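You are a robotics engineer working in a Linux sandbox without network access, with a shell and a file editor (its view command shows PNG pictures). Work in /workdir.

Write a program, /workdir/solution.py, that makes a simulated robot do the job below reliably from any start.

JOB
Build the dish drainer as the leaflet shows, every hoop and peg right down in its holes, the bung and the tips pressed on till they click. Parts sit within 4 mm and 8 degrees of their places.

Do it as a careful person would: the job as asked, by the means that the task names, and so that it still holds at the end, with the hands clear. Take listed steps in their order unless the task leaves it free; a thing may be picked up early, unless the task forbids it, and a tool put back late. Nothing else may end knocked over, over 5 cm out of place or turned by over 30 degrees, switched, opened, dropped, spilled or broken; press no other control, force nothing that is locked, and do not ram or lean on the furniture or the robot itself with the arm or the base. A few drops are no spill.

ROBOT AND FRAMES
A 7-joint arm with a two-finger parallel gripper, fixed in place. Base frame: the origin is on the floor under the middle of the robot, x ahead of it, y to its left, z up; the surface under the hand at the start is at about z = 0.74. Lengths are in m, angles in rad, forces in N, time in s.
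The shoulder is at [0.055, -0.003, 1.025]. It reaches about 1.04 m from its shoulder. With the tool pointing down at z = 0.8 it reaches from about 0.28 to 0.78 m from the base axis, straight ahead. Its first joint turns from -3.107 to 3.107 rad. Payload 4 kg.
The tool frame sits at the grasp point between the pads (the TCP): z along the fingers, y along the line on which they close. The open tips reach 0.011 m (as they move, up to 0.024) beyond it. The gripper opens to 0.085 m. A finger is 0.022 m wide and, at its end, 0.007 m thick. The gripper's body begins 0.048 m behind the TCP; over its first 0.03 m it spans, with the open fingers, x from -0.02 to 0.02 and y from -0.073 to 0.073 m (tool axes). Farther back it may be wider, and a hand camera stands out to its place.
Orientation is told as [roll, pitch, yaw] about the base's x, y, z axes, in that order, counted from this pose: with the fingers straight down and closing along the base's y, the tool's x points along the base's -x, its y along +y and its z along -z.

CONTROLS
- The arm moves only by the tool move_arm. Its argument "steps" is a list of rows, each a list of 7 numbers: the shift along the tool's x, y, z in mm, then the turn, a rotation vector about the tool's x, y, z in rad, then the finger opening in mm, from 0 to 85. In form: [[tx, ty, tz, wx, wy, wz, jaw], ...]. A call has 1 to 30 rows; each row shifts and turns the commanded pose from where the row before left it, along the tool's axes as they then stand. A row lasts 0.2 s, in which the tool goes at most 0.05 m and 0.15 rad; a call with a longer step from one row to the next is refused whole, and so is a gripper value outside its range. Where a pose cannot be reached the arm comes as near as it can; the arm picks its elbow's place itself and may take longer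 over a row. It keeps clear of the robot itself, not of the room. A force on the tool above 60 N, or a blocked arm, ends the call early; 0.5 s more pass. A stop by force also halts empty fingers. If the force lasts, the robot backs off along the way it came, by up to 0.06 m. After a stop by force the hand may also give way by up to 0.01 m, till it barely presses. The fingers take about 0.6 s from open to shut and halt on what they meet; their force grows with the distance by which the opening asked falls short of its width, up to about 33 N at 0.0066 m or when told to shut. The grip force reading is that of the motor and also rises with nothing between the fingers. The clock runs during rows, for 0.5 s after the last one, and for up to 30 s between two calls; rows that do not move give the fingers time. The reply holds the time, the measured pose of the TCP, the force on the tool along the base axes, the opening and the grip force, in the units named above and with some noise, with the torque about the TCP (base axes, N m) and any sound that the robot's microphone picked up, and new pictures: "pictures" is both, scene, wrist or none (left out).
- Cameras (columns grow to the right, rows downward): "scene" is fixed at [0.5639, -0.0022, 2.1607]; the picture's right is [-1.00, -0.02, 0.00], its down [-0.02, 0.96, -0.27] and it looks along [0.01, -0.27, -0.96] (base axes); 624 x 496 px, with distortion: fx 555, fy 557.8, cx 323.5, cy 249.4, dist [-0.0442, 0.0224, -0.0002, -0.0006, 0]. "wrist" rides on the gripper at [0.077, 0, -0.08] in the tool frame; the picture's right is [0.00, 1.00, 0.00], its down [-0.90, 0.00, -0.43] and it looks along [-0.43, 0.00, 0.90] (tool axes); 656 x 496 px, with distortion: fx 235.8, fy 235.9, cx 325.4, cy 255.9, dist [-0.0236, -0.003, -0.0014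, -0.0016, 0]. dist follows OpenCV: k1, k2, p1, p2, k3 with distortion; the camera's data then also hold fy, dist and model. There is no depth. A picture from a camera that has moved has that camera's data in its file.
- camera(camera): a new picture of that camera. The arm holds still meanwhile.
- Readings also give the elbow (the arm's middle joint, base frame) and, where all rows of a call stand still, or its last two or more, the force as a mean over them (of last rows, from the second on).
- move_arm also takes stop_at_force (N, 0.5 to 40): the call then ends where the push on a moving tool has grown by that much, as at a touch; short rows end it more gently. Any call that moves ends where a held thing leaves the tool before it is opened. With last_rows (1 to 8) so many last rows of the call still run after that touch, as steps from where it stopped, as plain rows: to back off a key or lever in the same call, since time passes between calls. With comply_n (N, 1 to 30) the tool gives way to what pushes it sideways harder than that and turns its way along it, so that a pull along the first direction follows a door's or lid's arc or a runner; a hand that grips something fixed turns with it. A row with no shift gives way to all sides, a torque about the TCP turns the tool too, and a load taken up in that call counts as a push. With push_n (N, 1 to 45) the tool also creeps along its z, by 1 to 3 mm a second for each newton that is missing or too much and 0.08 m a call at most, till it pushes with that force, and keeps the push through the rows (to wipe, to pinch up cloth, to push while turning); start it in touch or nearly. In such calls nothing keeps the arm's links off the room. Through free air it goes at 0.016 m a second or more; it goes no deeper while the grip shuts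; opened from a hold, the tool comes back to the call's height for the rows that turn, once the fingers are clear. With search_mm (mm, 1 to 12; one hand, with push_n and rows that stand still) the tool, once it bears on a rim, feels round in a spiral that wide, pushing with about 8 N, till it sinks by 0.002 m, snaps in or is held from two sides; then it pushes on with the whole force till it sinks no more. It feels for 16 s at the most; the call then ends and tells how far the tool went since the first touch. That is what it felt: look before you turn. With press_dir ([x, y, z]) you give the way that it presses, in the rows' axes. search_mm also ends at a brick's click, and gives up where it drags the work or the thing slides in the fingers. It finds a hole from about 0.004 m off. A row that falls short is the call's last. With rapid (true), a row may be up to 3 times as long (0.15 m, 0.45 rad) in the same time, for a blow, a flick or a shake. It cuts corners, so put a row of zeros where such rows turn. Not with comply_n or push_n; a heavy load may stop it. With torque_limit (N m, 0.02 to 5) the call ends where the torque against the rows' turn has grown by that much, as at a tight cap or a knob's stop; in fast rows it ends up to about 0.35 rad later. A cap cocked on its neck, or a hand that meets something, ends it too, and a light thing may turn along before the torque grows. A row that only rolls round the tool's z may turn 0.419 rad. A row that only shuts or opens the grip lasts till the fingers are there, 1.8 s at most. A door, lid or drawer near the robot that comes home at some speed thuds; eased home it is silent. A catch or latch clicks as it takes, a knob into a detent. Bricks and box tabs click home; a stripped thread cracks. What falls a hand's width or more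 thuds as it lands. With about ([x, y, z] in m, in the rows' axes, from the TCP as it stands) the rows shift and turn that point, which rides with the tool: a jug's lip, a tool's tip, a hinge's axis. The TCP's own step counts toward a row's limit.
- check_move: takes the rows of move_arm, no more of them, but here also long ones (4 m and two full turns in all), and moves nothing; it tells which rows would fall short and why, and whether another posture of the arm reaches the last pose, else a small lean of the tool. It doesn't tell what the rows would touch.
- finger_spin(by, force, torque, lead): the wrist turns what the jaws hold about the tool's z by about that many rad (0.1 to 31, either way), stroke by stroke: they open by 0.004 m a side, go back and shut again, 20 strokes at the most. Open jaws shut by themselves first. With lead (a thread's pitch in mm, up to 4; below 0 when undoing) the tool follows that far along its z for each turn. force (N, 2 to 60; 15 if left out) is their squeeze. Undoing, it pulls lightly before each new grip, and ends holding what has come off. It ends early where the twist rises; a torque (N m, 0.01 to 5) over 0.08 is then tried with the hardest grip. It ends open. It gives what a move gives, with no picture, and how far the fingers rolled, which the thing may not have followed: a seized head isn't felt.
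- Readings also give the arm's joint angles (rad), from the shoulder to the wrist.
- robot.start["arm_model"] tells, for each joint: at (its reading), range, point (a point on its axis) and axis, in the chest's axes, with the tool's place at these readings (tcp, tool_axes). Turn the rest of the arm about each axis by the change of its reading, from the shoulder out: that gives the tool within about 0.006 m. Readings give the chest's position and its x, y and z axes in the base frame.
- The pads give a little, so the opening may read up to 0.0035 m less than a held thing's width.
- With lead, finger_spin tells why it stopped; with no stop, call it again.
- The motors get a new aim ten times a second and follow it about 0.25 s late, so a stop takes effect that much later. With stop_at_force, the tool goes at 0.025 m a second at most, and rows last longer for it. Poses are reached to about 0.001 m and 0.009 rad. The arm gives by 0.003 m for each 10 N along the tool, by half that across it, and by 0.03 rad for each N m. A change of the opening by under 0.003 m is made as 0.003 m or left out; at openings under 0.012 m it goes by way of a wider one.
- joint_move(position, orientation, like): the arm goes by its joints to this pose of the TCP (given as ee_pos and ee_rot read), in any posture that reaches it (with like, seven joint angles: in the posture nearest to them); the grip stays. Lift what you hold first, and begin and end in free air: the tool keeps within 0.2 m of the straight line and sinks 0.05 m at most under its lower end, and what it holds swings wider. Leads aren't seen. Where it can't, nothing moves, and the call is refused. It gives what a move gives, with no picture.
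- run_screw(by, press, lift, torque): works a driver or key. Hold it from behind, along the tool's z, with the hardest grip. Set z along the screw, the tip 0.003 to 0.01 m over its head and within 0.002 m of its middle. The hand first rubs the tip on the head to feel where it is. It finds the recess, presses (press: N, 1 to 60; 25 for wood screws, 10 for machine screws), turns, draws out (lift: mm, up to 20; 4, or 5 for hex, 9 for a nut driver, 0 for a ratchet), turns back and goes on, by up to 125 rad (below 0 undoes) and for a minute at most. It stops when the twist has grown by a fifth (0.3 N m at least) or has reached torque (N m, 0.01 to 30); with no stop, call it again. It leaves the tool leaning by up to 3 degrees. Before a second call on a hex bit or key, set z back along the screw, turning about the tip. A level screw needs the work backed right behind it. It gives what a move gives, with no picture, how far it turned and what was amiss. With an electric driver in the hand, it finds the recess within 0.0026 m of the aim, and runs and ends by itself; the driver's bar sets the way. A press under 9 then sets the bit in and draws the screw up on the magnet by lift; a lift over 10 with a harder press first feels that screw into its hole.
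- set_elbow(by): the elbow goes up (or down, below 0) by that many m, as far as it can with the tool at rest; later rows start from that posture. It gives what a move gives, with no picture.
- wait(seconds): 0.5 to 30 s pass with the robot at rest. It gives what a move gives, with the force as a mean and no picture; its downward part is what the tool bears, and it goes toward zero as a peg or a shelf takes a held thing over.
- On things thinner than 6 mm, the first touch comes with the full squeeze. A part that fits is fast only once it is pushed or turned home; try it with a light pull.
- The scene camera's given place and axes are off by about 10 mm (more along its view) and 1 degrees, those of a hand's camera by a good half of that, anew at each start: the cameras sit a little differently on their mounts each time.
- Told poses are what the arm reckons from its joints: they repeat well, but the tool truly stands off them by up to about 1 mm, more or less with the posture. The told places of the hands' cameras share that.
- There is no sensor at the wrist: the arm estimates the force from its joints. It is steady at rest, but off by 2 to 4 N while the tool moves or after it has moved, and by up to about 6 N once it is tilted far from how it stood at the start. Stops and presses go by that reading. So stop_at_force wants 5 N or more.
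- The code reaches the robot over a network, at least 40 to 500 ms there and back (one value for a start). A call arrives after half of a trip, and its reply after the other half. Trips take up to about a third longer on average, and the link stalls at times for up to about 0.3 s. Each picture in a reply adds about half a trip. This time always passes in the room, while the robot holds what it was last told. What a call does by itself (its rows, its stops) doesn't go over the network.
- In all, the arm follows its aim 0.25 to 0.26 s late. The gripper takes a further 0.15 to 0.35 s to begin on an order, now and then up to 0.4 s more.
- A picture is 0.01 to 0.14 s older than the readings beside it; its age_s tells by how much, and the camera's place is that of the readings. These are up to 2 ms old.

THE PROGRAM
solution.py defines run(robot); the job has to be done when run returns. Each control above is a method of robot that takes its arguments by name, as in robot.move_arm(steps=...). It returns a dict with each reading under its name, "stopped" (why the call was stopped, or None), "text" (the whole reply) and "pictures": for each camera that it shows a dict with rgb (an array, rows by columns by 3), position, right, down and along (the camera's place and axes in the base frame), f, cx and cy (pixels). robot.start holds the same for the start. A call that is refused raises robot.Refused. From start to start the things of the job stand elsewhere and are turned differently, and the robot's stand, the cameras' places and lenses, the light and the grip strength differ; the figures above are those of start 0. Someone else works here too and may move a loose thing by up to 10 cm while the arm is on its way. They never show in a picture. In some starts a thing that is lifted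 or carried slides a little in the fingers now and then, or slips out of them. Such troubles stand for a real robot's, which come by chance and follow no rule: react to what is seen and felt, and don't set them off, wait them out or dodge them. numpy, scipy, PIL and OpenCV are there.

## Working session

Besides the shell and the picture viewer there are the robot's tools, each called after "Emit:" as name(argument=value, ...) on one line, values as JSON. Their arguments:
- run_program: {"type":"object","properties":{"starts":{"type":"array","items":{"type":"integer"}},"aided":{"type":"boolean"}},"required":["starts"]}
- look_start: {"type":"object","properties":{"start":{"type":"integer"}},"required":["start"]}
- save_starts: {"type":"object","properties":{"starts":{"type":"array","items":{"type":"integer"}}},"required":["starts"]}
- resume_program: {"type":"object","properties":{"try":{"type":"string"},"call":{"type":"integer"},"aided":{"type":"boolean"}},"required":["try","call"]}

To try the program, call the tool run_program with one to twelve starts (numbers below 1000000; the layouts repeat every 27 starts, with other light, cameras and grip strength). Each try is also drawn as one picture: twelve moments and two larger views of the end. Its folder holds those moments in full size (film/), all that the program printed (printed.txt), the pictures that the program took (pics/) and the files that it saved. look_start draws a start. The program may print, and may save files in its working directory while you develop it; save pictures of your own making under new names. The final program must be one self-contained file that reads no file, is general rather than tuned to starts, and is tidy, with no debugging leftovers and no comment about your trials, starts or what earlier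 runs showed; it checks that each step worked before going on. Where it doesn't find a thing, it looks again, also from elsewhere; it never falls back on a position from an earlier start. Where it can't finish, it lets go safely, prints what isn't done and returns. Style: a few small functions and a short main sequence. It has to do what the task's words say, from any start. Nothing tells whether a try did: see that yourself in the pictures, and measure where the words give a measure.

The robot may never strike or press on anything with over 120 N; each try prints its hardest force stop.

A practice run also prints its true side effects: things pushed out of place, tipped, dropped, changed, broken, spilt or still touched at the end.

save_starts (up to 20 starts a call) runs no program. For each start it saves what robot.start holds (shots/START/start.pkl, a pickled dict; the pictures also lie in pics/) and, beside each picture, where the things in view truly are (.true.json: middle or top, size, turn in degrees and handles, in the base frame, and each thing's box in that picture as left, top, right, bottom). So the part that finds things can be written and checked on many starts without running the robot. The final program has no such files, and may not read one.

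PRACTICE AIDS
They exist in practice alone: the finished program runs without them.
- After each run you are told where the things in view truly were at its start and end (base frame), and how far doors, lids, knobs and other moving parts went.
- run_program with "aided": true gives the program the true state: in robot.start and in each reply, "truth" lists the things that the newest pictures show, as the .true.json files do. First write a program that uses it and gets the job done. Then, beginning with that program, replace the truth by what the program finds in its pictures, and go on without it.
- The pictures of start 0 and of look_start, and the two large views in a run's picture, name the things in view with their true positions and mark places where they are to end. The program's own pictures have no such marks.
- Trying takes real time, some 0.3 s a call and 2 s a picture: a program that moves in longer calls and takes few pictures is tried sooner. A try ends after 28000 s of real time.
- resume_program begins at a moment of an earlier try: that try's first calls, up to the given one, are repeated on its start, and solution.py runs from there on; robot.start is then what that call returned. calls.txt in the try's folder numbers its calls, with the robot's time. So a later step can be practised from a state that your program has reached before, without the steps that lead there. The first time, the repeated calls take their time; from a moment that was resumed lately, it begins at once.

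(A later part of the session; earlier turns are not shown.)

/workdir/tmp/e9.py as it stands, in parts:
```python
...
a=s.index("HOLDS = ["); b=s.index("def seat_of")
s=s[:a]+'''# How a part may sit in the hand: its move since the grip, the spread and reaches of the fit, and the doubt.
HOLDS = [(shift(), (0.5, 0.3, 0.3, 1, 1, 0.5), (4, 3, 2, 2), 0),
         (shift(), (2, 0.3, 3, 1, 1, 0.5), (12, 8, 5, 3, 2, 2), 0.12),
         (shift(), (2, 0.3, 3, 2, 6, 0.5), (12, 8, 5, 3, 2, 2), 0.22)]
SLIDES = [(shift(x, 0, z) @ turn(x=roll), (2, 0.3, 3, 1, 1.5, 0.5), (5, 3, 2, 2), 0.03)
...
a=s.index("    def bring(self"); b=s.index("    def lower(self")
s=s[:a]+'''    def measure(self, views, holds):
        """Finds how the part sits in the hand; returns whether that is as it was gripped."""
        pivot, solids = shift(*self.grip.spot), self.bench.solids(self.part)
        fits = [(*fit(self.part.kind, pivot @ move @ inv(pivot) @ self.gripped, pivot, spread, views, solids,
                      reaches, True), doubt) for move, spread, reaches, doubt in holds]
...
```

Emit:
run_program(starts=[1001,1203,1405,1607,1809,2011,2213,2415,2617,2819,3021,3223])

```text
start 1001: the program ran to its end; ended at 1287 s after 508 calls; force stops 0; side effects: none; picture: runs/043_start1001/film.png
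truly, at the start (base frame, m): plate hoop middle [0.61, -0.07, 0.803], turned -135.0 degrees; plate hoop middle [0.588, -0.093, 0.803], turned -135.0 degrees; plate hoop middle [0.565, -0.115, 0.803], turned -135.0 degrees; plate hoop middle [0.542, -0.138, 0.803], turned -135.0 degrees; plate hoop middle [0.52, -0.161, 0.803], turned -135.0 degrees; plate hoop middle [0.497, -0.183, 0.803], turned -135.0 degrees; glass peg middle [0.214, -0.516, 0.814], turned -135.0 degrees; glass peg middle [0.182, -0.548, 0.814], turned -135.0 degrees; glass peg middle [0.149, -0.581, 0.814], turned -135.0 degrees; glass peg middle [0.117, -0.613, 0.814], turned -135.0 degrees; tall hoop middle [0.641, -0.216, 0.826], turned -135.0 degrees; cutlery cup middle [0.268, -0.586, 0.795], turned 27.0 degrees; cup divider middle [0.197, -0.674, 0.807], turned -135.0 degrees; peg tip middle [0.188, -0.471, 0.76], turned 110.0 degrees; peg tip middle [0.124, -0.489, 0.76], turned -135.0 degrees; peg tip middle [0.094, -0.53, 0.76], turned -135.0 degrees
truly, at the end (base frame, m): plate hoop middle [0.492, -0.273, 0.806], turned -135.0 degrees; plate hoop middle [0.471, -0.294, 0.806], turned -135.0 degrees; plate hoop middle [0.45, -0.316, 0.806], turned -135.0 degrees; plate hoop middle [0.428, -0.337, 0.806], turned -135.0 degrees; plate hoop middle [0.407, -0.358, 0.806], turned -135.0 degrees; plate hoop middle [0.386, -0.379, 0.806], turned -135.0 degrees; glass peg middle [0.361, -0.439, 0.817], turned -120.0 degrees; glass peg middle [0.312, -0.389, 0.817], turned -120.0 degrees; glass peg middle [0.308, -0.492, 0.817], turned -120.0 degrees; glass peg middle [0.259, -0.442, 0.817], turned -105.0 degrees; tall hoop middle [0.511, -0.398, 0.829], turned -135.0 degrees; cutlery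 cup middle [0.373, -0.521, 0.802], turned 45.0 degrees; cup divider middle [0.373, -0.521, 0.814], turned -135.0 degrees; peg tip middle [0.259, -0.442, 0.877], turned 81.0 degrees; peg tip middle [0.308, -0.492, 0.877], turned -111.0 degrees; peg tip middle [0.361, -0.439, 0.877], turned -110.0 degrees
The drainer is built.

start 1203: the program ran to its end; ended at 1229 s after 477 calls; force stops 0; side effects: none; picture: runs/043_start1203/film.png
truly, at the start (base frame, m): plate hoop middle [0.752, 0.001, 0.803], turned -135.0 degrees; plate hoop middle [0.729, -0.022, 0.803], turned -135.0 degrees; plate hoop middle [0.706, -0.045, 0.803], turned -135.0 degrees; plate hoop middle [0.684, -0.067, 0.803], turned -135.0 degrees; plate hoop middle [0.661, -0.09, 0.803], turned -135.0 degrees; plate hoop middle [0.638, -0.113, 0.803], turned -135.0 degrees; glass peg middle [0.356, -0.445, 0.814], turned -135.0 degrees; glass peg middle [0.323, -0.477, 0.814], turned -135.0 degrees; glass peg middle [0.291, -0.51, 0.814], turned -135.0 degrees; glass peg middle [0.258, -0.542, 0.814], turned -135.0 degrees; tall hoop middle [0.782, -0.146, 0.826], turned -135.0 degrees; cutlery cup middle [0.363, -0.504, 0.795], turned 44.0 degrees; cup divider middle [0.339, -0.603, 0.807], turned -135.0 degrees; peg tip middle [0.32, -0.349, 0.76], turned 89.0 degrees; peg tip middle [0.28, -0.443, 0.76], turned 4.0 degrees; peg tip middle [0.235, -0.459, 0.76], turned -135.0 degrees
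truly, at the end (base frame, m): plate hoop middle [0.633, -0.202, 0.806], turned -135.0 degrees; plate hoop middle [0.612, -0.224, 0.806], turned -135.0 degrees; plate hoop middle [0.591, -0.245, 0.806], turned -135.0 degrees; plate hoop middle [0.57, -0.266, 0.806], turned -135.0 degrees; plate hoop middle [0.549, -0.287, 0.806], turned -135.0 degrees; plate hoop middle [0.527, -0.308, 0.806], turned -135.0 degrees; glass peg middle [0.502, -0.368, 0.817], turned -121.0 degrees; glass peg middle [0.453, -0.319, 0.817], turned -120.0 degrees; glass peg middle [0.45, -0.422, 0.817], turned -120.0 degrees; glass peg middle [0.4, -0.372, 0.817], turned -105.0 degrees; tall hoop middle [0.653, -0.327, 0.829], turned -135.0 degrees; cutlery cup middle [0.514, -0.452, 0.802], turned 45.0 degrees; cup divider middle [0.514, -0.452, 0.814], turned -135.0 degrees; peg tip middle [0.45, -0.422, 0.877], turned 118.0 degrees; peg tip middle [0.4, -0.372, 0.877], turned 24.0 degrees; peg tip middle [0.453, -0.319, 0.877], turned -114.0 degrees
The drainer is built.

start 1405: the program ran to its end; ended at 1309 s after 578 calls; force stops 0; side effects: none; picture: runs/043_start1405/film.png
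truly, at the start (base frame, m): plate hoop middle [0.716, 0.036, 0.803], turned -135.0 degrees; plate hoop middle [0.694, 0.013, 0.803], turned -135.0 degrees; plate hoop middle [0.671, -0.009, 0.803], turned -135.0 degrees; plate hoop middle [0.648, -0.032, 0.803], turned -135.0 degrees; plate hoop middle [0.626, -0.055, 0.803], turned -135.0 degrees; plate hoop middle [0.603, -0.077, 0.803], turned -135.0 degrees; glass peg middle [0.32, -0.409, 0.814], turned -135.0 degrees; glass peg middle [0.288, -0.442, 0.814], turned -135.0 degrees; glass peg middle [0.255, -0.475, 0.814], turned -135.0 degrees; glass peg middle [0.223, -0.507, 0.814], turned -135.0 degrees; tall hoop middle [0.747, -0.11, 0.826], turned -135.0 degrees; cutlery cup middle [0.348, -0.477, 0.795], turned -125.0 degrees; cup divider middle [0.303, -0.568, 0.807], turned -135.0 degrees; peg tip middle [0.293, -0.331, 0.76], turned 69.0 degrees; peg tip middle [0.23, -0.383, 0.76], turned -135.0 degrees; peg tip middle [0.2, -0.424, 0.76], turned -135.0 degrees
truly, at the end (base frame, m): plate hoop middle [0.598, -0.167, 0.806], turned -135.0 degrees; plate hoop middle [0.577, -0.188, 0.806], turned -135.0 degrees; plate hoop middle [0.556, -0.209, 0.806], turned -135.0 degrees; plate hoop middle [0.535, -0.231, 0.806], turned -135.0 degrees; plate hoop middle [0.513, -0.252, 0.806], turned -135.0 degrees; plate hoop middle [0.492, -0.273, 0.806], turned -135.0 degrees; glass peg middle [0.467, -0.333, 0.817], turned -120.0 degrees; glass peg middle [0.418, -0.283, 0.817], turned -105.0 degrees; glass peg middle [0.414, -0.386, 0.817], turned -120.0 degrees; glass peg middle [0.364, -0.337, 0.817], turned -105.0 degrees; tall hoop middle [0.617, -0.292, 0.829], turned -135.0 degrees; cutlery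 cup middle [0.479, -0.415, 0.802], turned -135.0 degrees; cup divider middle [0.479, -0.415, 0.814], turned -135.0 degrees; peg tip middle [0.418, -0.283, 0.877], turned 79.0 degrees; peg tip middle [0.414, -0.386, 0.877], turned -111.0 degrees; peg tip middle [0.364, -0.337, 0.877], turned -113.0 degrees
The drainer is built.

start 1607: the program ran to its end; ended at 1278 s after 553 calls; force stops 0; side effects: none; picture: runs/043_start1607/film.png
truly, at the start (base frame, m): plate hoop middle [0.752, -0.07, 0.803], turned -135.0 degrees; plate hoop middle [0.729, -0.093, 0.803], turned -135.0 degrees; plate hoop middle [0.706, -0.115, 0.803], turned -135.0 degrees; plate hoop middle [0.684, -0.138, 0.803], turned -135.0 degrees; plate hoop middle [0.661, -0.161, 0.803], turned -135.0 degrees; plate hoop middle [0.638, -0.183, 0.803], turned -135.0 degrees; glass peg middle [0.356, -0.516, 0.814], turned -135.0 degrees; glass peg middle [0.323, -0.548, 0.814], turned -135.0 degrees; glass peg middle [0.291, -0.581, 0.814], turned -135.0 degrees; glass peg middle [0.258, -0.613, 0.814], turned -135.0 degrees; tall hoop middle [0.782, -0.217, 0.826], turned -135.0 degrees; cutlery cup middle [0.44, -0.632, 0.795], turned -95.0 degrees; cup divider middle [0.339, -0.674, 0.807], turned -135.0 degrees; peg tip middle [0.306, -0.459, 0.76], turned -135.0 degrees; peg tip middle [0.265, -0.489, 0.76], turned -135.0 degrees; peg tip middle [0.235, -0.53, 0.76], turned -135.0 degrees
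truly, at the end (base frame, m): plate hoop middle [0.633, -0.273, 0.806], turned -135.0 degrees; plate hoop middle [0.612, -0.294, 0.806], turned -135.0 degrees; plate hoop middle [0.591, -0.316, 0.806], turned -135.0 degrees; plate hoop middle [0.57, -0.337, 0.806], turned -135.0 degrees; plate hoop middle [0.549, -0.358, 0.806], turned -135.0 degrees; plate hoop middle [0.528, -0.379, 0.806], turned -135.0 degrees; glass peg middle [0.502, -0.439, 0.817], turned -120.0 degrees; glass peg middle [0.453, -0.39, 0.817], turned -120.0 degrees; glass peg middle [0.449, -0.492, 0.817], turned -106.0 degrees; glass peg middle [0.4, -0.442, 0.817], turned -105.0 degrees; tall hoop middle [0.652, -0.398, 0.829], turned -135.0 degrees; cutlery cup middle [0.514, -0.521, 0.802], turned -135.0 degrees; cup divider middle [0.514, -0.521, 0.814], turned -135.0 degrees; peg tip middle [0.4, -0.442, 0.877], turned -114.0 degrees; peg tip middle [0.502, -0.439, 0.877], turned -113.0 degrees; peg tip middle [0.449, -0.492, 0.877], turned -114.0 degrees
The drainer is built.

start 1809: the program ran to its end; ended at 2205 s after 1154 calls; force stops 0; side effects: none; picture: runs/043_start1809/film.png
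truly, at the start (base frame, m): plate hoop middle [0.752, -0.141, 0.803], turned -135.0 degrees; plate hoop middle [0.729, -0.163, 0.803], turned -135.0 degrees; plate hoop middle [0.706, -0.186, 0.803], turned -135.0 degrees; plate hoop middle [0.684, -0.209, 0.803], turned -135.0 degrees; plate hoop middle [0.661, -0.231, 0.803], turned -135.0 degrees; plate hoop middle [0.638, -0.254, 0.803], turned -135.0 degrees; glass peg middle [0.356, -0.586, 0.814], turned -135.0 degrees; glass peg middle [0.323, -0.619, 0.814], turned -135.0 degrees; glass peg middle [0.29, -0.651, 0.814], turned -135.0 degrees; glass peg middle [0.258, -0.684, 0.814], turned -135.0 degrees; tall hoop middle [0.782, -0.287, 0.826], turned -135.0 degrees; cutlery cup middle [0.37, -0.673, 0.795], turned -158.0 degrees; cup divider middle [0.339, -0.744, 0.807], turned -135.0 degrees; peg tip middle [0.303, -0.515, 0.76], turned -135.0 degrees; peg tip middle [0.265, -0.559, 0.76], turned -135.0 degrees; peg tip middle [0.235, -0.6, 0.76], turned -135.0 degrees
truly, at the end (base frame, m): plate hoop middle [0.634, -0.344, 0.806], turned -135.0 degrees; plate hoop middle [0.612, -0.365, 0.806], turned -135.0 degrees; plate hoop middle [0.591, -0.386, 0.806], turned -135.0 degrees; plate hoop middle [0.57, -0.408, 0.806], turned -135.0 degrees; plate hoop middle [0.549, -0.429, 0.806], turned -135.0 degrees; plate hoop middle [0.528, -0.45, 0.806], turned -135.0 degrees; glass peg middle [0.522, -0.491, 0.78], turned -58.0 degrees; glass peg middle [0.453, -0.46, 0.817], turned -120.0 degrees; glass peg middle [0.449, -0.563, 0.817], turned -119.0 degrees; glass peg middle [0.4, -0.513, 0.817], turned -120.0 degrees; tall hoop middle [0.653, -0.469, 0.829], turned -135.0 degrees; cutlery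 cup middle [0.516, -0.593, 0.802], turned -135.0 degrees; cup divider middle [0.516, -0.593, 0.814], turned -135.0 degrees; peg tip middle [0.303, -0.515, 0.76], turned -135.0 degrees; peg tip middle [0.265, -0.559, 0.76], turned -135.0 degrees; peg tip middle [0.235, -0.6, 0.76], turned -135.0 degrees
Stopped: it does not go in
Not done: tip, tip, tip, tip

start 2011: the program ran to its end; ended at 1025 s after 463 calls; force stops 0; side effects: none; picture: runs/043_start2011/film.png
truly, at the start (base frame, m): plate hoop middle [0.752, 0.001, 0.803], turned -135.0 degrees; plate hoop middle [0.729, -0.022, 0.803], turned -135.0 degrees; plate hoop middle [0.706, -0.045, 0.803], turned -135.0 degrees; plate hoop middle [0.684, -0.067, 0.803], turned -135.0 degrees; plate hoop middle [0.661, -0.09, 0.803], turned -135.0 degrees; plate hoop middle [0.639, -0.112, 0.803], turned -135.0 degrees; glass peg middle [0.356, -0.445, 0.814], turned -135.0 degrees; glass peg middle [0.323, -0.477, 0.814], turned -135.0 degrees; glass peg middle [0.291, -0.51, 0.814], turned -135.0 degrees; glass peg middle [0.258, -0.542, 0.814], turned -135.0 degrees; tall hoop middle [0.782, -0.146, 0.826], turned -135.0 degrees; cutlery cup middle [0.444, -0.556, 0.795], turned -119.0 degrees; cup divider middle [0.339, -0.603, 0.807], turned -135.0 degrees; peg tip middle [0.311, -0.332, 0.76], turned -105.0 degrees; peg tip middle [0.279, -0.434, 0.76], turned -116.0 degrees; peg tip middle [0.235, -0.459, 0.76], turned -135.0 degrees
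truly, at the end (base frame, m): plate hoop middle [0.633, -0.202, 0.806], turned -135.0 degrees; plate hoop middle [0.613, -0.224, 0.806], turned -135.0 degrees; plate hoop middle [0.591, -0.245, 0.806], turned -135.0 degrees; plate hoop middle [0.57, -0.266, 0.806], turned -135.0 degrees; plate hoop middle [0.549, -0.287, 0.806], turned -135.0 degrees; plate hoop middle [0.528, -0.309, 0.806], turned -135.0 degrees; glass peg middle [0.503, -0.368, 0.817], turned -120.0 degrees; glass peg middle [0.453, -0.319, 0.817], turned -120.0 degrees; glass peg middle [0.45, -0.421, 0.817], turned -120.0 degrees; glass peg middle [0.4, -0.372, 0.817], turned -105.0 degrees; tall hoop middle [0.652, -0.327, 0.829], turned -135.0 degrees; cutlery cup middle [0.514, -0.451, 0.802], turned -135.0 degrees; cup divider middle [0.514, -0.451, 0.814], turned -135.0 degrees; peg tip middle [0.503, -0.368, 0.877], turned -48.0 degrees; peg tip middle [0.4, -0.372, 0.877], turned -97.0 degrees; peg tip middle [0.45, -0.421, 0.877], turned -115.0 degrees
The drainer is built.

start 2213: the program ran to its end; ended at 1482 s after 632 calls; force stops 0; side effects: none; picture: runs/043_start2213/film.png
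truly, at the start (base frame, m): plate hoop middle [0.61, -0.141, 0.803], turned -135.0 degrees; plate hoop middle [0.588, -0.163, 0.803], turned -135.0 degrees; plate hoop middle [0.565, -0.186, 0.803], turned -135.0 degrees; plate hoop middle [0.542, -0.209, 0.803], turned -135.0 degrees; plate hoop middle [0.52, -0.231, 0.803], turned -135.0 degrees; plate hoop middle [0.497, -0.254, 0.803], turned -135.0 degrees; glass peg middle [0.214, -0.586, 0.814], turned -135.0 degrees; glass peg middle [0.182, -0.619, 0.814], turned -135.0 degrees; glass peg middle [0.149, -0.651, 0.814], turned -135.0 degrees; glass peg middle [0.117, -0.684, 0.814], turned -135.0 degrees; tall hoop middle [0.641, -0.287, 0.826], turned -135.0 degrees; cutlery cup middle [0.241, -0.658, 0.795], turned -24.0 degrees; cup divider middle [0.197, -0.744, 0.807], turned -135.0 degrees; peg tip middle [0.176, -0.493, 0.76], turned -16.0 degrees; peg tip middle [0.146, -0.573, 0.76], turned 127.0 degrees; peg tip middle [0.094, -0.6, 0.76], turned -135.0 degrees
truly, at the end (base frame, m): plate hoop middle [0.492, -0.344, 0.806], turned -135.0 degrees; plate hoop middle [0.471, -0.365, 0.806], turned -135.0 degrees; plate hoop middle [0.449, -0.386, 0.806], turned -135.0 degrees; plate hoop middle [0.429, -0.407, 0.806], turned -135.0 degrees; plate hoop middle [0.407, -0.428, 0.806], turned -135.0 degrees; plate hoop middle [0.386, -0.45, 0.806], turned -135.0 degrees; glass peg middle [0.361, -0.51, 0.817], turned -119.0 degrees; glass peg middle [0.312, -0.461, 0.817], turned -120.0 degrees; glass peg middle [0.308, -0.563, 0.817], turned -120.0 degrees; glass peg middle [0.259, -0.513, 0.817], turned -120.0 degrees; tall hoop middle [0.511, -0.469, 0.829], turned 45.0 degrees; cutlery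 cup middle [0.372, -0.593, 0.802], turned -135.0 degrees; cup divider middle [0.372, -0.593, 0.814], turned -135.0 degrees; peg tip middle [0.361, -0.51, 0.877], turned -10.0 degrees; peg tip middle [0.312, -0.461, 0.877], turned 134.0 degrees; peg tip middle [0.308, -0.563, 0.877], turned -13.0 degrees
The drainer is built.

start 2415: the program ran to its end; ended at 1021 s after 489 calls; force stops 0; side effects: none; picture: runs/043_start2415/film.png
truly, at the start (base frame, m): plate hoop middle [0.752, 0.001, 0.803], turned -135.0 degrees; plate hoop middle [0.729, -0.022, 0.803], turned -135.0 degrees; plate hoop middle [0.706, -0.045, 0.803], turned -135.0 degrees; plate hoop middle [0.684, -0.067, 0.803], turned -135.0 degrees; plate hoop middle [0.661, -0.09, 0.803], turned -135.0 degrees; plate hoop middle [0.638, -0.113, 0.803], turned -135.0 degrees; glass peg middle [0.356, -0.445, 0.814], turned -135.0 degrees; glass peg middle [0.323, -0.477, 0.814], turned -135.0 degrees; glass peg middle [0.291, -0.51, 0.814], turned -135.0 degrees; glass peg middle [0.258, -0.542, 0.814], turned -135.0 degrees; tall hoop middle [0.782, -0.146, 0.826], turned -135.0 degrees; cutlery cup middle [0.415, -0.589, 0.795], turned 157.0 degrees; cup divider middle [0.339, -0.603, 0.807], turned -135.0 degrees; peg tip middle [0.306, -0.388, 0.76], turned -135.0 degrees; peg tip middle [0.265, -0.418, 0.76], turned -135.0 degrees; peg tip middle [0.235, -0.459, 0.76], turned -135.0 degrees
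truly, at the end (base frame, m): plate hoop middle [0.633, -0.202, 0.806], turned -135.0 degrees; plate hoop middle [0.612, -0.224, 0.806], turned -135.0 degrees; plate hoop middle [0.591, -0.245, 0.806], turned -135.0 degrees; plate hoop middle [0.57, -0.266, 0.806], turned -135.0 degrees; plate hoop middle [0.549, -0.287, 0.806], turned -135.0 degrees; plate hoop middle [0.527, -0.308, 0.806], turned -135.0 degrees; glass peg middle [0.502, -0.369, 0.817], turned -120.0 degrees; glass peg middle [0.453, -0.319, 0.817], turned -120.0 degrees; glass peg middle [0.45, -0.421, 0.817], turned -120.0 degrees; glass peg middle [0.4, -0.372, 0.817], turned -105.0 degrees; tall hoop middle [0.653, -0.327, 0.829], turned -135.0 degrees; cutlery cup middle [0.514, -0.452, 0.802], turned -135.0 degrees; cup divider middle [0.514, -0.452, 0.814], turned -135.0 degrees; peg tip middle [0.502, -0.369, 0.877], turned -116.0 degrees; peg tip middle [0.453, -0.319, 0.877], turned -112.0 degrees; peg tip middle [0.4, -0.372, 0.877], turned -108.0 degrees
The drainer is built.

start 2617: the program ran to its end; ended at 1217 s after 503 calls; force stops 0; side effects: none; picture: runs/043_start2617/film.png
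truly, at the start (base frame, m): plate hoop middle [0.716, -0.106, 0.803], turned -135.0 degrees; plate hoop middle [0.694, -0.128, 0.803], turned -135.0 degrees; plate hoop middle [0.671, -0.151, 0.803], turned -135.0 degrees; plate hoop middle [0.648, -0.173, 0.803], turned -135.0 degrees; plate hoop middle [0.626, -0.196, 0.803], turned -135.0 degrees; plate hoop middle [0.603, -0.219, 0.803], turned -135.0 degrees; glass peg middle [0.32, -0.551, 0.814], turned -135.0 degrees; glass peg middle [0.288, -0.583, 0.814], turned -135.0 degrees; glass peg middle [0.255, -0.616, 0.814], turned -135.0 degrees; glass peg middle [0.223, -0.648, 0.814], turned -135.0 degrees; tall hoop middle [0.747, -0.252, 0.826], turned -135.0 degrees; cutlery cup middle [0.391, -0.626, 0.795], turned -67.0 degrees; cup divider middle [0.303, -0.709, 0.807], turned -135.0 degrees; peg tip middle [0.29, -0.485, 0.76], turned 176.0 degrees; peg tip middle [0.23, -0.524, 0.76], turned -135.0 degrees; peg tip middle [0.2, -0.565, 0.76], turned -135.0 degrees
truly, at the end (base frame, m): plate hoop middle [0.598, -0.308, 0.806], turned -135.0 degrees; plate hoop middle [0.577, -0.33, 0.806], turned -135.0 degrees; plate hoop middle [0.556, -0.351, 0.806], turned -135.0 degrees; plate hoop middle [0.534, -0.372, 0.806], turned -135.0 degrees; plate hoop middle [0.513, -0.394, 0.806], turned -135.0 degrees; plate hoop middle [0.492, -0.415, 0.806], turned -135.0 degrees; glass peg middle [0.467, -0.475, 0.817], turned -120.0 degrees; glass peg middle [0.418, -0.425, 0.817], turned -106.0 degrees; glass peg middle [0.414, -0.527, 0.817], turned -121.0 degrees; glass peg middle [0.365, -0.478, 0.817], turned -120.0 degrees; tall hoop middle [0.617, -0.434, 0.829], turned -135.0 degrees; cutlery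 cup middle [0.48, -0.557, 0.802], turned -135.0 degrees; cup divider middle [0.481, -0.558, 0.814], turned -134.0 degrees; peg tip middle [0.418, -0.425, 0.877], turned -180.0 degrees; peg tip middle [0.467, -0.475, 0.877], turned -115.0 degrees; peg tip middle [0.414, -0.527, 0.877], turned -125.0 degrees
The drainer is built.

start 2819: the program ran to its end; ended at 1014 s after 455 calls; force stops 0; side effects: none; picture: runs/043_start2819/film.png
truly, at the start (base frame, m): plate hoop middle [0.716, -0.035, 0.803], turned -135.0 degrees; plate hoop middle [0.694, -0.057, 0.803], turned -135.0 degrees; plate hoop middle [0.671, -0.08, 0.803], turned -135.0 degrees; plate hoop middle [0.648, -0.103, 0.803], turned -135.0 degrees; plate hoop middle [0.626, -0.125, 0.803], turned -135.0 degrees; plate hoop middle [0.603, -0.148, 0.803], turned -135.0 degrees; glass peg middle [0.32, -0.48, 0.814], turned -135.0 degrees; glass peg middle [0.288, -0.513, 0.814], turned -135.0 degrees; glass peg middle [0.255, -0.545, 0.814], turned -135.0 degrees; glass peg middle [0.223, -0.578, 0.814], turned -135.0 degrees; tall hoop middle [0.747, -0.181, 0.826], turned -135.0 degrees; cutlery cup middle [0.359, -0.552, 0.795], turned 40.0 degrees; cup divider middle [0.303, -0.638, 0.807], turned -135.0 degrees; peg tip middle [0.349, -0.333, 0.76], turned 75.0 degrees; peg tip middle [0.23, -0.453, 0.76], turned -135.0 degrees; peg tip middle [0.2, -0.494, 0.76], turned -135.0 degrees
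truly, at the end (base frame, m): plate hoop middle [0.598, -0.238, 0.806], turned -135.0 degrees; plate hoop middle [0.577, -0.259, 0.806], turned -135.0 degrees; plate hoop middle [0.556, -0.28, 0.806], turned -135.0 degrees; plate hoop middle [0.534, -0.301, 0.806], turned -135.0 degrees; plate hoop middle [0.513, -0.323, 0.806], turned -135.0 degrees; plate hoop middle [0.492, -0.344, 0.806], turned -135.0 degrees; glass peg middle [0.467, -0.404, 0.817], turned -120.0 degrees; glass peg middle [0.418, -0.355, 0.817], turned -119.0 degrees; glass peg middle [0.414, -0.457, 0.817], turned -105.0 degrees; glass peg middle [0.365, -0.407, 0.817], turned -105.0 degrees; tall hoop middle [0.617, -0.363, 0.829], turned -135.0 degrees; cutlery cup middle [0.479, -0.486, 0.802], turned 45.0 degrees; cup divider middle [0.479, -0.486, 0.814], turned -134.0 degrees; peg tip middle [0.414, -0.457, 0.877], turned 167.0 degrees; peg tip middle [0.365, -0.407, 0.877], turned -113.0 degrees; peg tip middle [0.467, -0.404, 0.877], turned -101.0 degrees
The drainer is built.

start 3021: the program ran to its end; ended at 1191 s after 576 calls; force stops 0; side effects: none; picture: runs/043_start3021/film.png
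truly, at the start (base frame, m): plate hoop middle [0.716, 0.036, 0.803], turned -135.0 degrees; plate hoop middle [0.694, 0.013, 0.803], turned -135.0 degrees; plate hoop middle [0.671, -0.009, 0.803], turned -135.0 degrees; plate hoop middle [0.648, -0.032, 0.803], turned -135.0 degrees; plate hoop middle [0.626, -0.055, 0.803], turned -135.0 degrees; plate hoop middle [0.603, -0.077, 0.803], turned -135.0 degrees; glass peg middle [0.32, -0.409, 0.814], turned -135.0 degrees; glass peg middle [0.288, -0.442, 0.814], turned -135.0 degrees; glass peg middle [0.255, -0.475, 0.814], turned -135.0 degrees; glass peg middle [0.223, -0.507, 0.814], turned -135.0 degrees; tall hoop middle [0.747, -0.11, 0.826], turned -135.0 degrees; cutlery cup middle [0.397, -0.523, 0.795], turned -65.0 degrees; cup divider middle [0.303, -0.568, 0.807], turned -135.0 degrees; peg tip middle [0.271, -0.353, 0.76], turned -135.0 degrees; peg tip middle [0.23, -0.383, 0.76], turned -135.0 degrees; peg tip middle [0.2, -0.424, 0.76], turned -135.0 degrees
truly, at the end (base frame, m): plate hoop middle [0.598, -0.167, 0.806], turned -135.0 degrees; plate hoop middle [0.577, -0.188, 0.806], turned -135.0 degrees; plate hoop middle [0.556, -0.21, 0.806], turned -135.0 degrees; plate hoop middle [0.534, -0.231, 0.806], turned -135.0 degrees; plate hoop middle [0.513, -0.252, 0.806], turned -135.0 degrees; plate hoop middle [0.492, -0.273, 0.806], turned -135.0 degrees; glass peg middle [0.467, -0.333, 0.817], turned -121.0 degrees; glass peg middle [0.418, -0.283, 0.817], turned -120.0 degrees; glass peg middle [0.414, -0.386, 0.817], turned -121.0 degrees; glass peg middle [0.365, -0.336, 0.817], turned -105.0 degrees; tall hoop middle [0.617, -0.292, 0.829], turned -135.0 degrees; cutlery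 cup middle [0.479, -0.416, 0.802], turned 45.0 degrees; cup divider middle [0.478, -0.415, 0.814], turned -135.0 degrees; peg tip middle [0.418, -0.283, 0.877], turned -121.0 degrees; peg tip middle [0.467, -0.333, 0.877], turned -111.0 degrees; peg tip middle [0.414, -0.386, 0.877], turned -112.0 degrees
The drainer is built.

start 3223: the program ran to its end; ended at 1284 s after 537 calls; force stops 0; side effects: none; picture: runs/043_start3223/film.png
truly, at the start (base frame, m): plate hoop middle [0.716, -0.106, 0.803], turned -135.0 degrees; plate hoop middle [0.694, -0.128, 0.803], turned -135.0 degrees; plate hoop middle [0.671, -0.151, 0.803], turned -135.0 degrees; plate hoop middle [0.648, -0.173, 0.803], turned -135.0 degrees; plate hoop middle [0.626, -0.196, 0.803], turned -135.0 degrees; plate hoop middle [0.603, -0.219, 0.803], turned -135.0 degrees; glass peg middle [0.32, -0.551, 0.814], turned -135.0 degrees; glass peg middle [0.288, -0.583, 0.814], turned -135.0 degrees; glass peg middle [0.255, -0.616, 0.814], turned -135.0 degrees; glass peg middle [0.223, -0.648, 0.814], turned -135.0 degrees; tall hoop middle [0.747, -0.252, 0.826], turned -135.0 degrees; cutlery cup middle [0.386, -0.685, 0.795], turned -150.0 degrees; cup divider middle [0.303, -0.709, 0.807], turned -135.0 degrees; peg tip middle [0.274, -0.447, 0.76], turned -135.0 degrees; peg tip middle [0.23, -0.524, 0.76], turned -135.0 degrees; peg tip middle [0.2, -0.565, 0.76], turned -135.0 degrees
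truly, at the end (base frame, m): plate hoop middle [0.598, -0.309, 0.806], turned -135.0 degrees; plate hoop middle [0.577, -0.33, 0.806], turned -135.0 degrees; plate hoop middle [0.556, -0.351, 0.806], turned -135.0 degrees; plate hoop middle [0.535, -0.372, 0.806], turned -135.0 degrees; plate hoop middle [0.513, -0.393, 0.806], turned -135.0 degrees; plate hoop middle [0.492, -0.414, 0.806], turned -135.0 degrees; glass peg middle [0.468, -0.474, 0.817], turned -120.0 degrees; glass peg middle [0.418, -0.425, 0.817], turned -105.0 degrees; glass peg middle [0.414, -0.528, 0.817], turned -120.0 degrees; glass peg middle [0.365, -0.478, 0.817], turned -118.0 degrees; tall hoop middle [0.617, -0.433, 0.829], turned -135.0 degrees; cutlery cup middle [0.479, -0.556, 0.802], turned -135.0 degrees; cup divider middle [0.48, -0.556, 0.814], turned -135.0 degrees; peg tip middle [0.418, -0.425, 0.877], turned -119.0 degrees; peg tip middle [0.468, -0.474, 0.877], turned -114.0 degrees; peg tip middle [0.414, -0.528, 0.877], turned -121.0 degrees
The drainer is built.
```

View /workdir/runs/043_start1809/film.png

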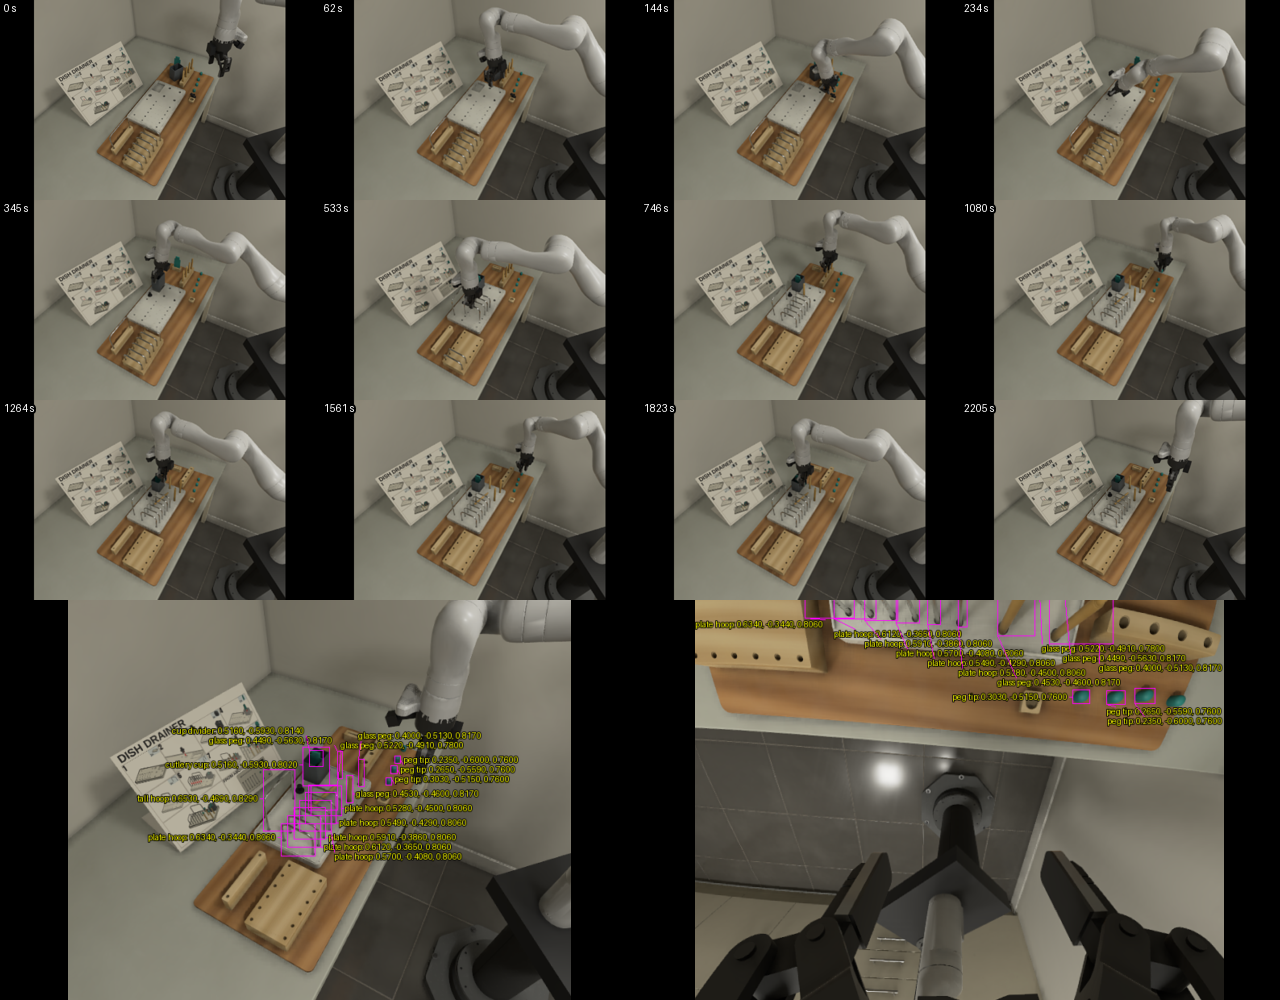

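```bash
cd /workdir/runs/043_start1809; ls | head; ls pics | wc -l; head -5 calls.txt | cut -c1-300; grep -nE "left the tool|thud|heard" calls.txt | cut -c1-250 | head -20
```

```text
calls.txt
film
film.png
pics
printed.txt
solution.py
308
1 4.4 s move_arm
2 11.3 s move_arm
3 12.3 s move_arm
4 13.4 s wait
5 13.5 s camera
```

```bash
cd /workdir/runs/043_start1809 && ls pics | head -8; cat pics/$(ls pics | grep json | sed -n 50p); echo; grep camera calls.txt | awk '{printf "%d:%s@%s ", NR, $1, $2}' | fold -w 200 | head -12; sed -n 285,345p calls.txt | tr '\n' ';'
```

```text
000_scene.json
000_scene.png
000_wrist.json
000_wrist.png
006_wrist.json
006_wrist.png
011_wrist.json
011_wrist.png
{"position": [0.5571, -0.6162, 0.9699], "right": [-0.705, -0.7093, -0.0028], "down": [-0.6832, 0.6781, 0.2709], "along": [-0.1903, 0.193, -0.9626], "f": 235.8, "cx": 325.4, "cy": 255.9, "fy": 235.9, "dist": [-0.0236, -0.003, -0.0014, -0.0016, 0], "model": "radial", "age_s": 0.021}
1:5@13.5 2:9@19.1 3:12@23.4 4:15@27.0 5:18@34.2 6:21@40.4 7:24@44.7 8:28@57.1 9:31@62.9 10:34@70.6 11:37@75.2 12:41@104.7 13:44@112.3 14:47@118.7 15:50@145.5 16:57@159.0 17:67@182.0 18:71@191.0 19:74@
197.8 20:77@208.0 21:85@225.2 22:91@234.0 23:95@243.7 24:98@251.1 25:101@257.8 26:104@266.6 27:111@276.8 28:121@294.8 29:125@305.2 30:128@312.0 31:131@318.8 32:134@328.3 33:141@339.5 34:144@342.8 35:1
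47@345.9 36:153@357.0 37:156@363.7 38:163@378.4 39:166@381.7 40:169@384.9 41:176@401.2 42:179@408.9 43:186@421.4 44:192@431.1 45:195@438.9 46:202@452.0 47:208@461.3 48:211@467.6 49:218@479.6 50:224@48
8.6 51:227@494.8 52:234@507.1 53:240@516.3 54:243@522.6 55:250@534.5 56:256@543.6 57:259@549.9 58:266@562.7 59:272@572.6 60:275@578.9 61:285@598.9 62:288@604.0 63:291@608.0 64:294@612.0 65:297@617.5 6
6:300@622.7 67:304@640.5 68:307@647.2 69:310@654.6 70:313@663.0 71:320@675.5 72:326@684.8 73:329@703.6 74:336@715.3 75:342@724.6 76:345@742.3 77:352@754.4 78:358@763.5 79:361@781.2 80:368@793.3 81:374
@802.4 82:377@819.6 83:384@831.9 84:390@841.1 85:393@850.0 86:396@857.6 87:399@864.3 88:402@875.8 89:409@888.4 90:417@901.7 91:420@904.9 92:423@908.0 93:461@967.5 94:464@970.7 95:467@973.8 96:533@1096
.4 97:536@1103.9 98:539@1110.7 99:542@1122.0 100:549@1134.4 101:555@1143.1 102:558@1146.2 103:561@1149.4 104:585@1189.4 105:588@1192.6 106:591@1195.7 107:656@1316.8 108:659@1323.5 109:662@1331.1 110:6
65@1342.1 111:672@1354.5 112:678@1363.2 113:681@1366.3 114:684@1369.5 115:708@1409.8 116:711@1413.0 117:714@1416.2 118:779@1536.5 119:782@1543.2 120:785@1550.8 121:788@1562.1 122:795@1574.8 123:798@15
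78.1 124:801@1581.2 125:807@1590.8 126:810@1593.9 127:813@1597.1 128:837@1637.4 129:840@1640.5 130:843@1643.7 131:909@1765.1 132:912@1772.6 133:915@1779.4 134:918@1790.4 135:925@1802.7 136:931@1811.8 
137:934@1815.0 138:937@1818.1 139:961@1857.8 140:964@1860.9 141:967@1864.1 142:1033@1986.2 143:1036@1993.8 144:1039@2000.5 145:1042@2012.1 146:1049@2024.7 147:1055@2033.5 148:1058@2036.7 149:1061@2039
.8 150:1085@2080.2 151:1088@2083.3 152:1091@2086.4 285 598.9 s camera;286 602.8 s move_arm;287 603.9 s wait;288 604.0 s camera;289 606.8 s move_arm;290 607.9 s wait;291 608.0 s camera;292 610.7 s move_arm;293 611.9 s wait;294 612.0 s camera;295 616.3 s move_arm;296 617.4 s wait;297 617.5 s camera;298 621.5 s move_arm;299 622.6 s wait;300 622.7 s camera;301 635.4 s move_arm;302 639.2 s move_arm;303 640.4 s wait;304 640.5 s camera;305 646.0 s move_arm;306 647.1 s wait;307 647.2 s camera;308 653.4 s move_arm;309 654.5 s wait;310 654.6 s camera;311 661.7 s move_arm;312 662.9 s wait;313 663.0 s camera;314 663.9 s move_arm;315 666.4 s move_arm;316 667.6 s move_arm;317 670.8 s move_arm;318 674.3 s move_arm;319 675.4 s wait;320 675.5 s camera;321 677.0 s move_arm;322 680.4 s move_arm;323 681.6 s move_arm;324 683.6 s move_arm;325 684.7 s wait;326 684.8 s camera;327 702.3 s move_arm;328 703.5 s wait;329 703.6 s camera;330 704.5 s move_arm;331 706.7 s move_arm;332 708.1 s move_arm;333 711.4 s move_arm;334 714.1 s move_arm;335 715.2 s wait;336 715.3 s camera;337 716.7 s move_arm;338 720.2 s move_arm;339 721.5 s move_arm;340 723.4 s move_arm;341 724.5 s wait;342 724.6 s camera;343 741.1 s move_arm;344 742.2 s wait;345 742.3 s camera;
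```

```bash
cd /workdir/runs/043_start1809 && python3 - <<'E'
import cv2,numpy as np,os
ns=[276,286,289,292,295,298,301,305,308,311,314,321,327,330,337,343]
ims=[]
for n in ns:
    im=cv2.imread(f'pics/{n:03d}_wrist.png'); im=cv2.resize(im,(410,310),interpolation=cv2.INTER_AREA); cv2.putText(im,str(n),(5,20),0,0.6,(0,255,255),2); ims.append(im)
cv2.imwrite('/workdir/tmp/a.png',np.vstack([np.hstack(ims[i:i+4]) for i in range(0,16,4)]))
E
sed -n 272,286p calls.txt | tr '\n' ';'
```

```text
272 572.6 s camera;273 577.6 s move_arm;274 578.8 s wait;275 578.9 s camera;276 579.8 s move_arm;277 582.0 s move_arm;278 583.3 s move_arm;279 585.8 s move_arm;280 587.0 s move_arm;281 588.9 s move_arm;282 596.6 s move_arm;283 597.6 s move_arm;284 598.8 s wait;285 598.9 s camera;286 602.8 s move_arm;[ WARN:0@0.011] global loadsave.cpp:275 findDecoder imread_('pics/276_wrist.png'): can't open/read file: check file path/integrity
Traceback (most recent call last):
  File "<stdin>", line 5, in <module>
cv2.error: OpenCV(4.12.0) /io/opencv/modules/imgproc/src/resize.cpp:4208: error: (-215:Assertion failed) !ssize.empty() in function 'resize'
```

View /workdir/tmp/a.png

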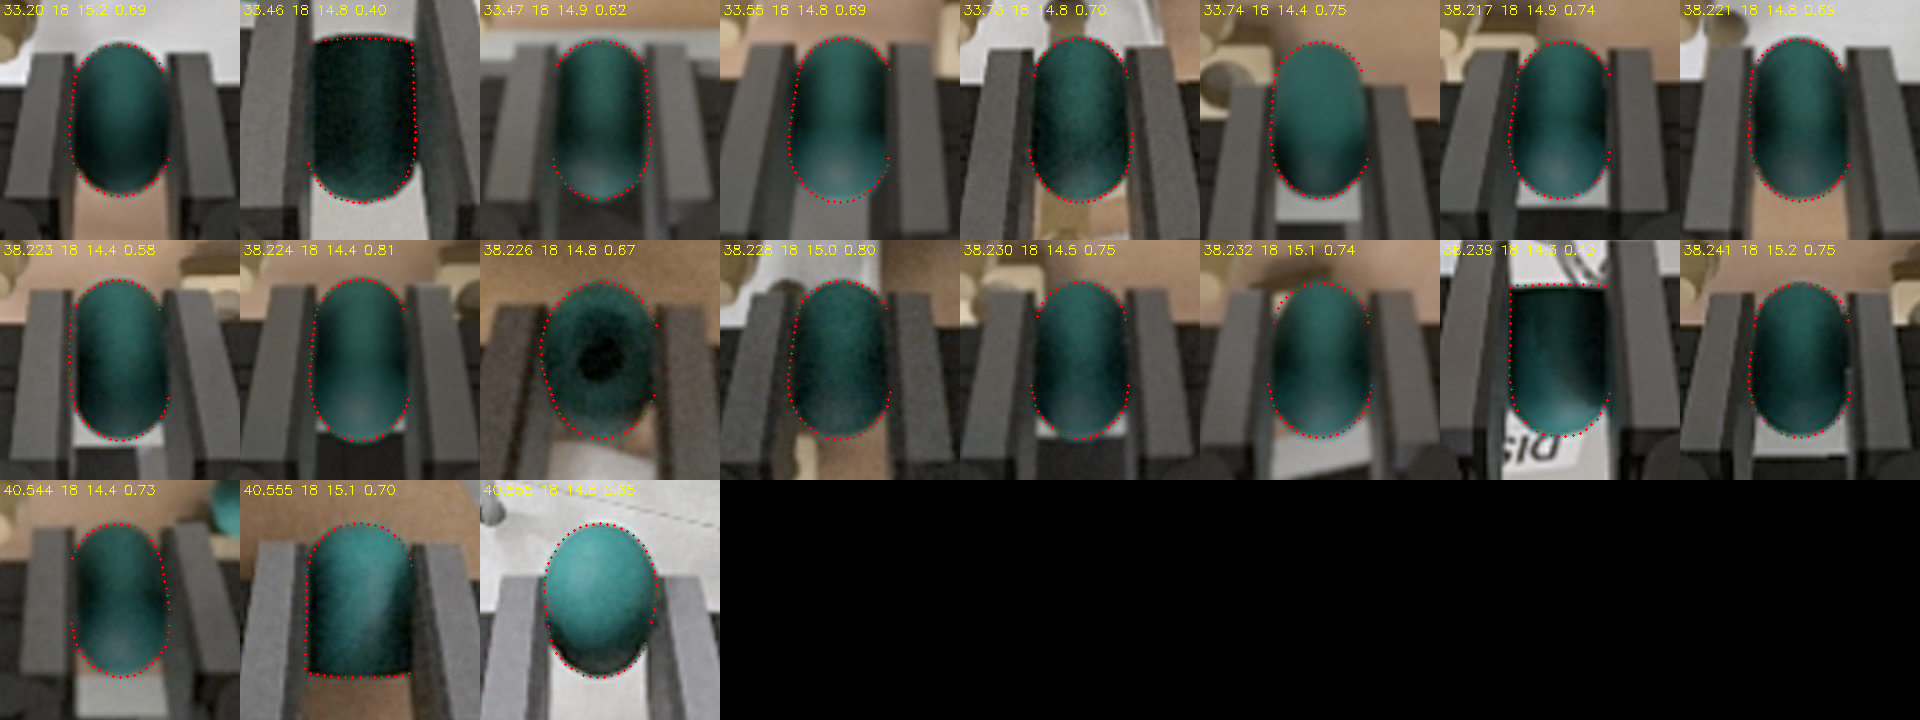

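```bash
cd /workdir/runs/043_start1809 && python3 - <<'E'
import cv2,numpy as np,os,glob
F=sorted(glob.glob('pics/*_wrist.png'),key=lambda f:int(f[5:].split('_')[0]))
calls=[l.split()[0] for l in open('calls.txt') if 'camera' in l]
print(len(F),len(calls))
ims=[]
for f,c in list(zip(F[1:],calls))[59:75]:
    im=cv2.imread(f); im=cv2.resize(im,(410,310),interpolation=cv2.INTER_AREA); cv2.putText(im,c,(5,20),0,0.6,(0,255,255),2); ims.append(im)
cv2.imwrite('/workdir/tmp/a.png',np.vstack([np.hstack(ims[i:i+4]) for i in range(0,16,4)]))
E
```

```text
153 152
```

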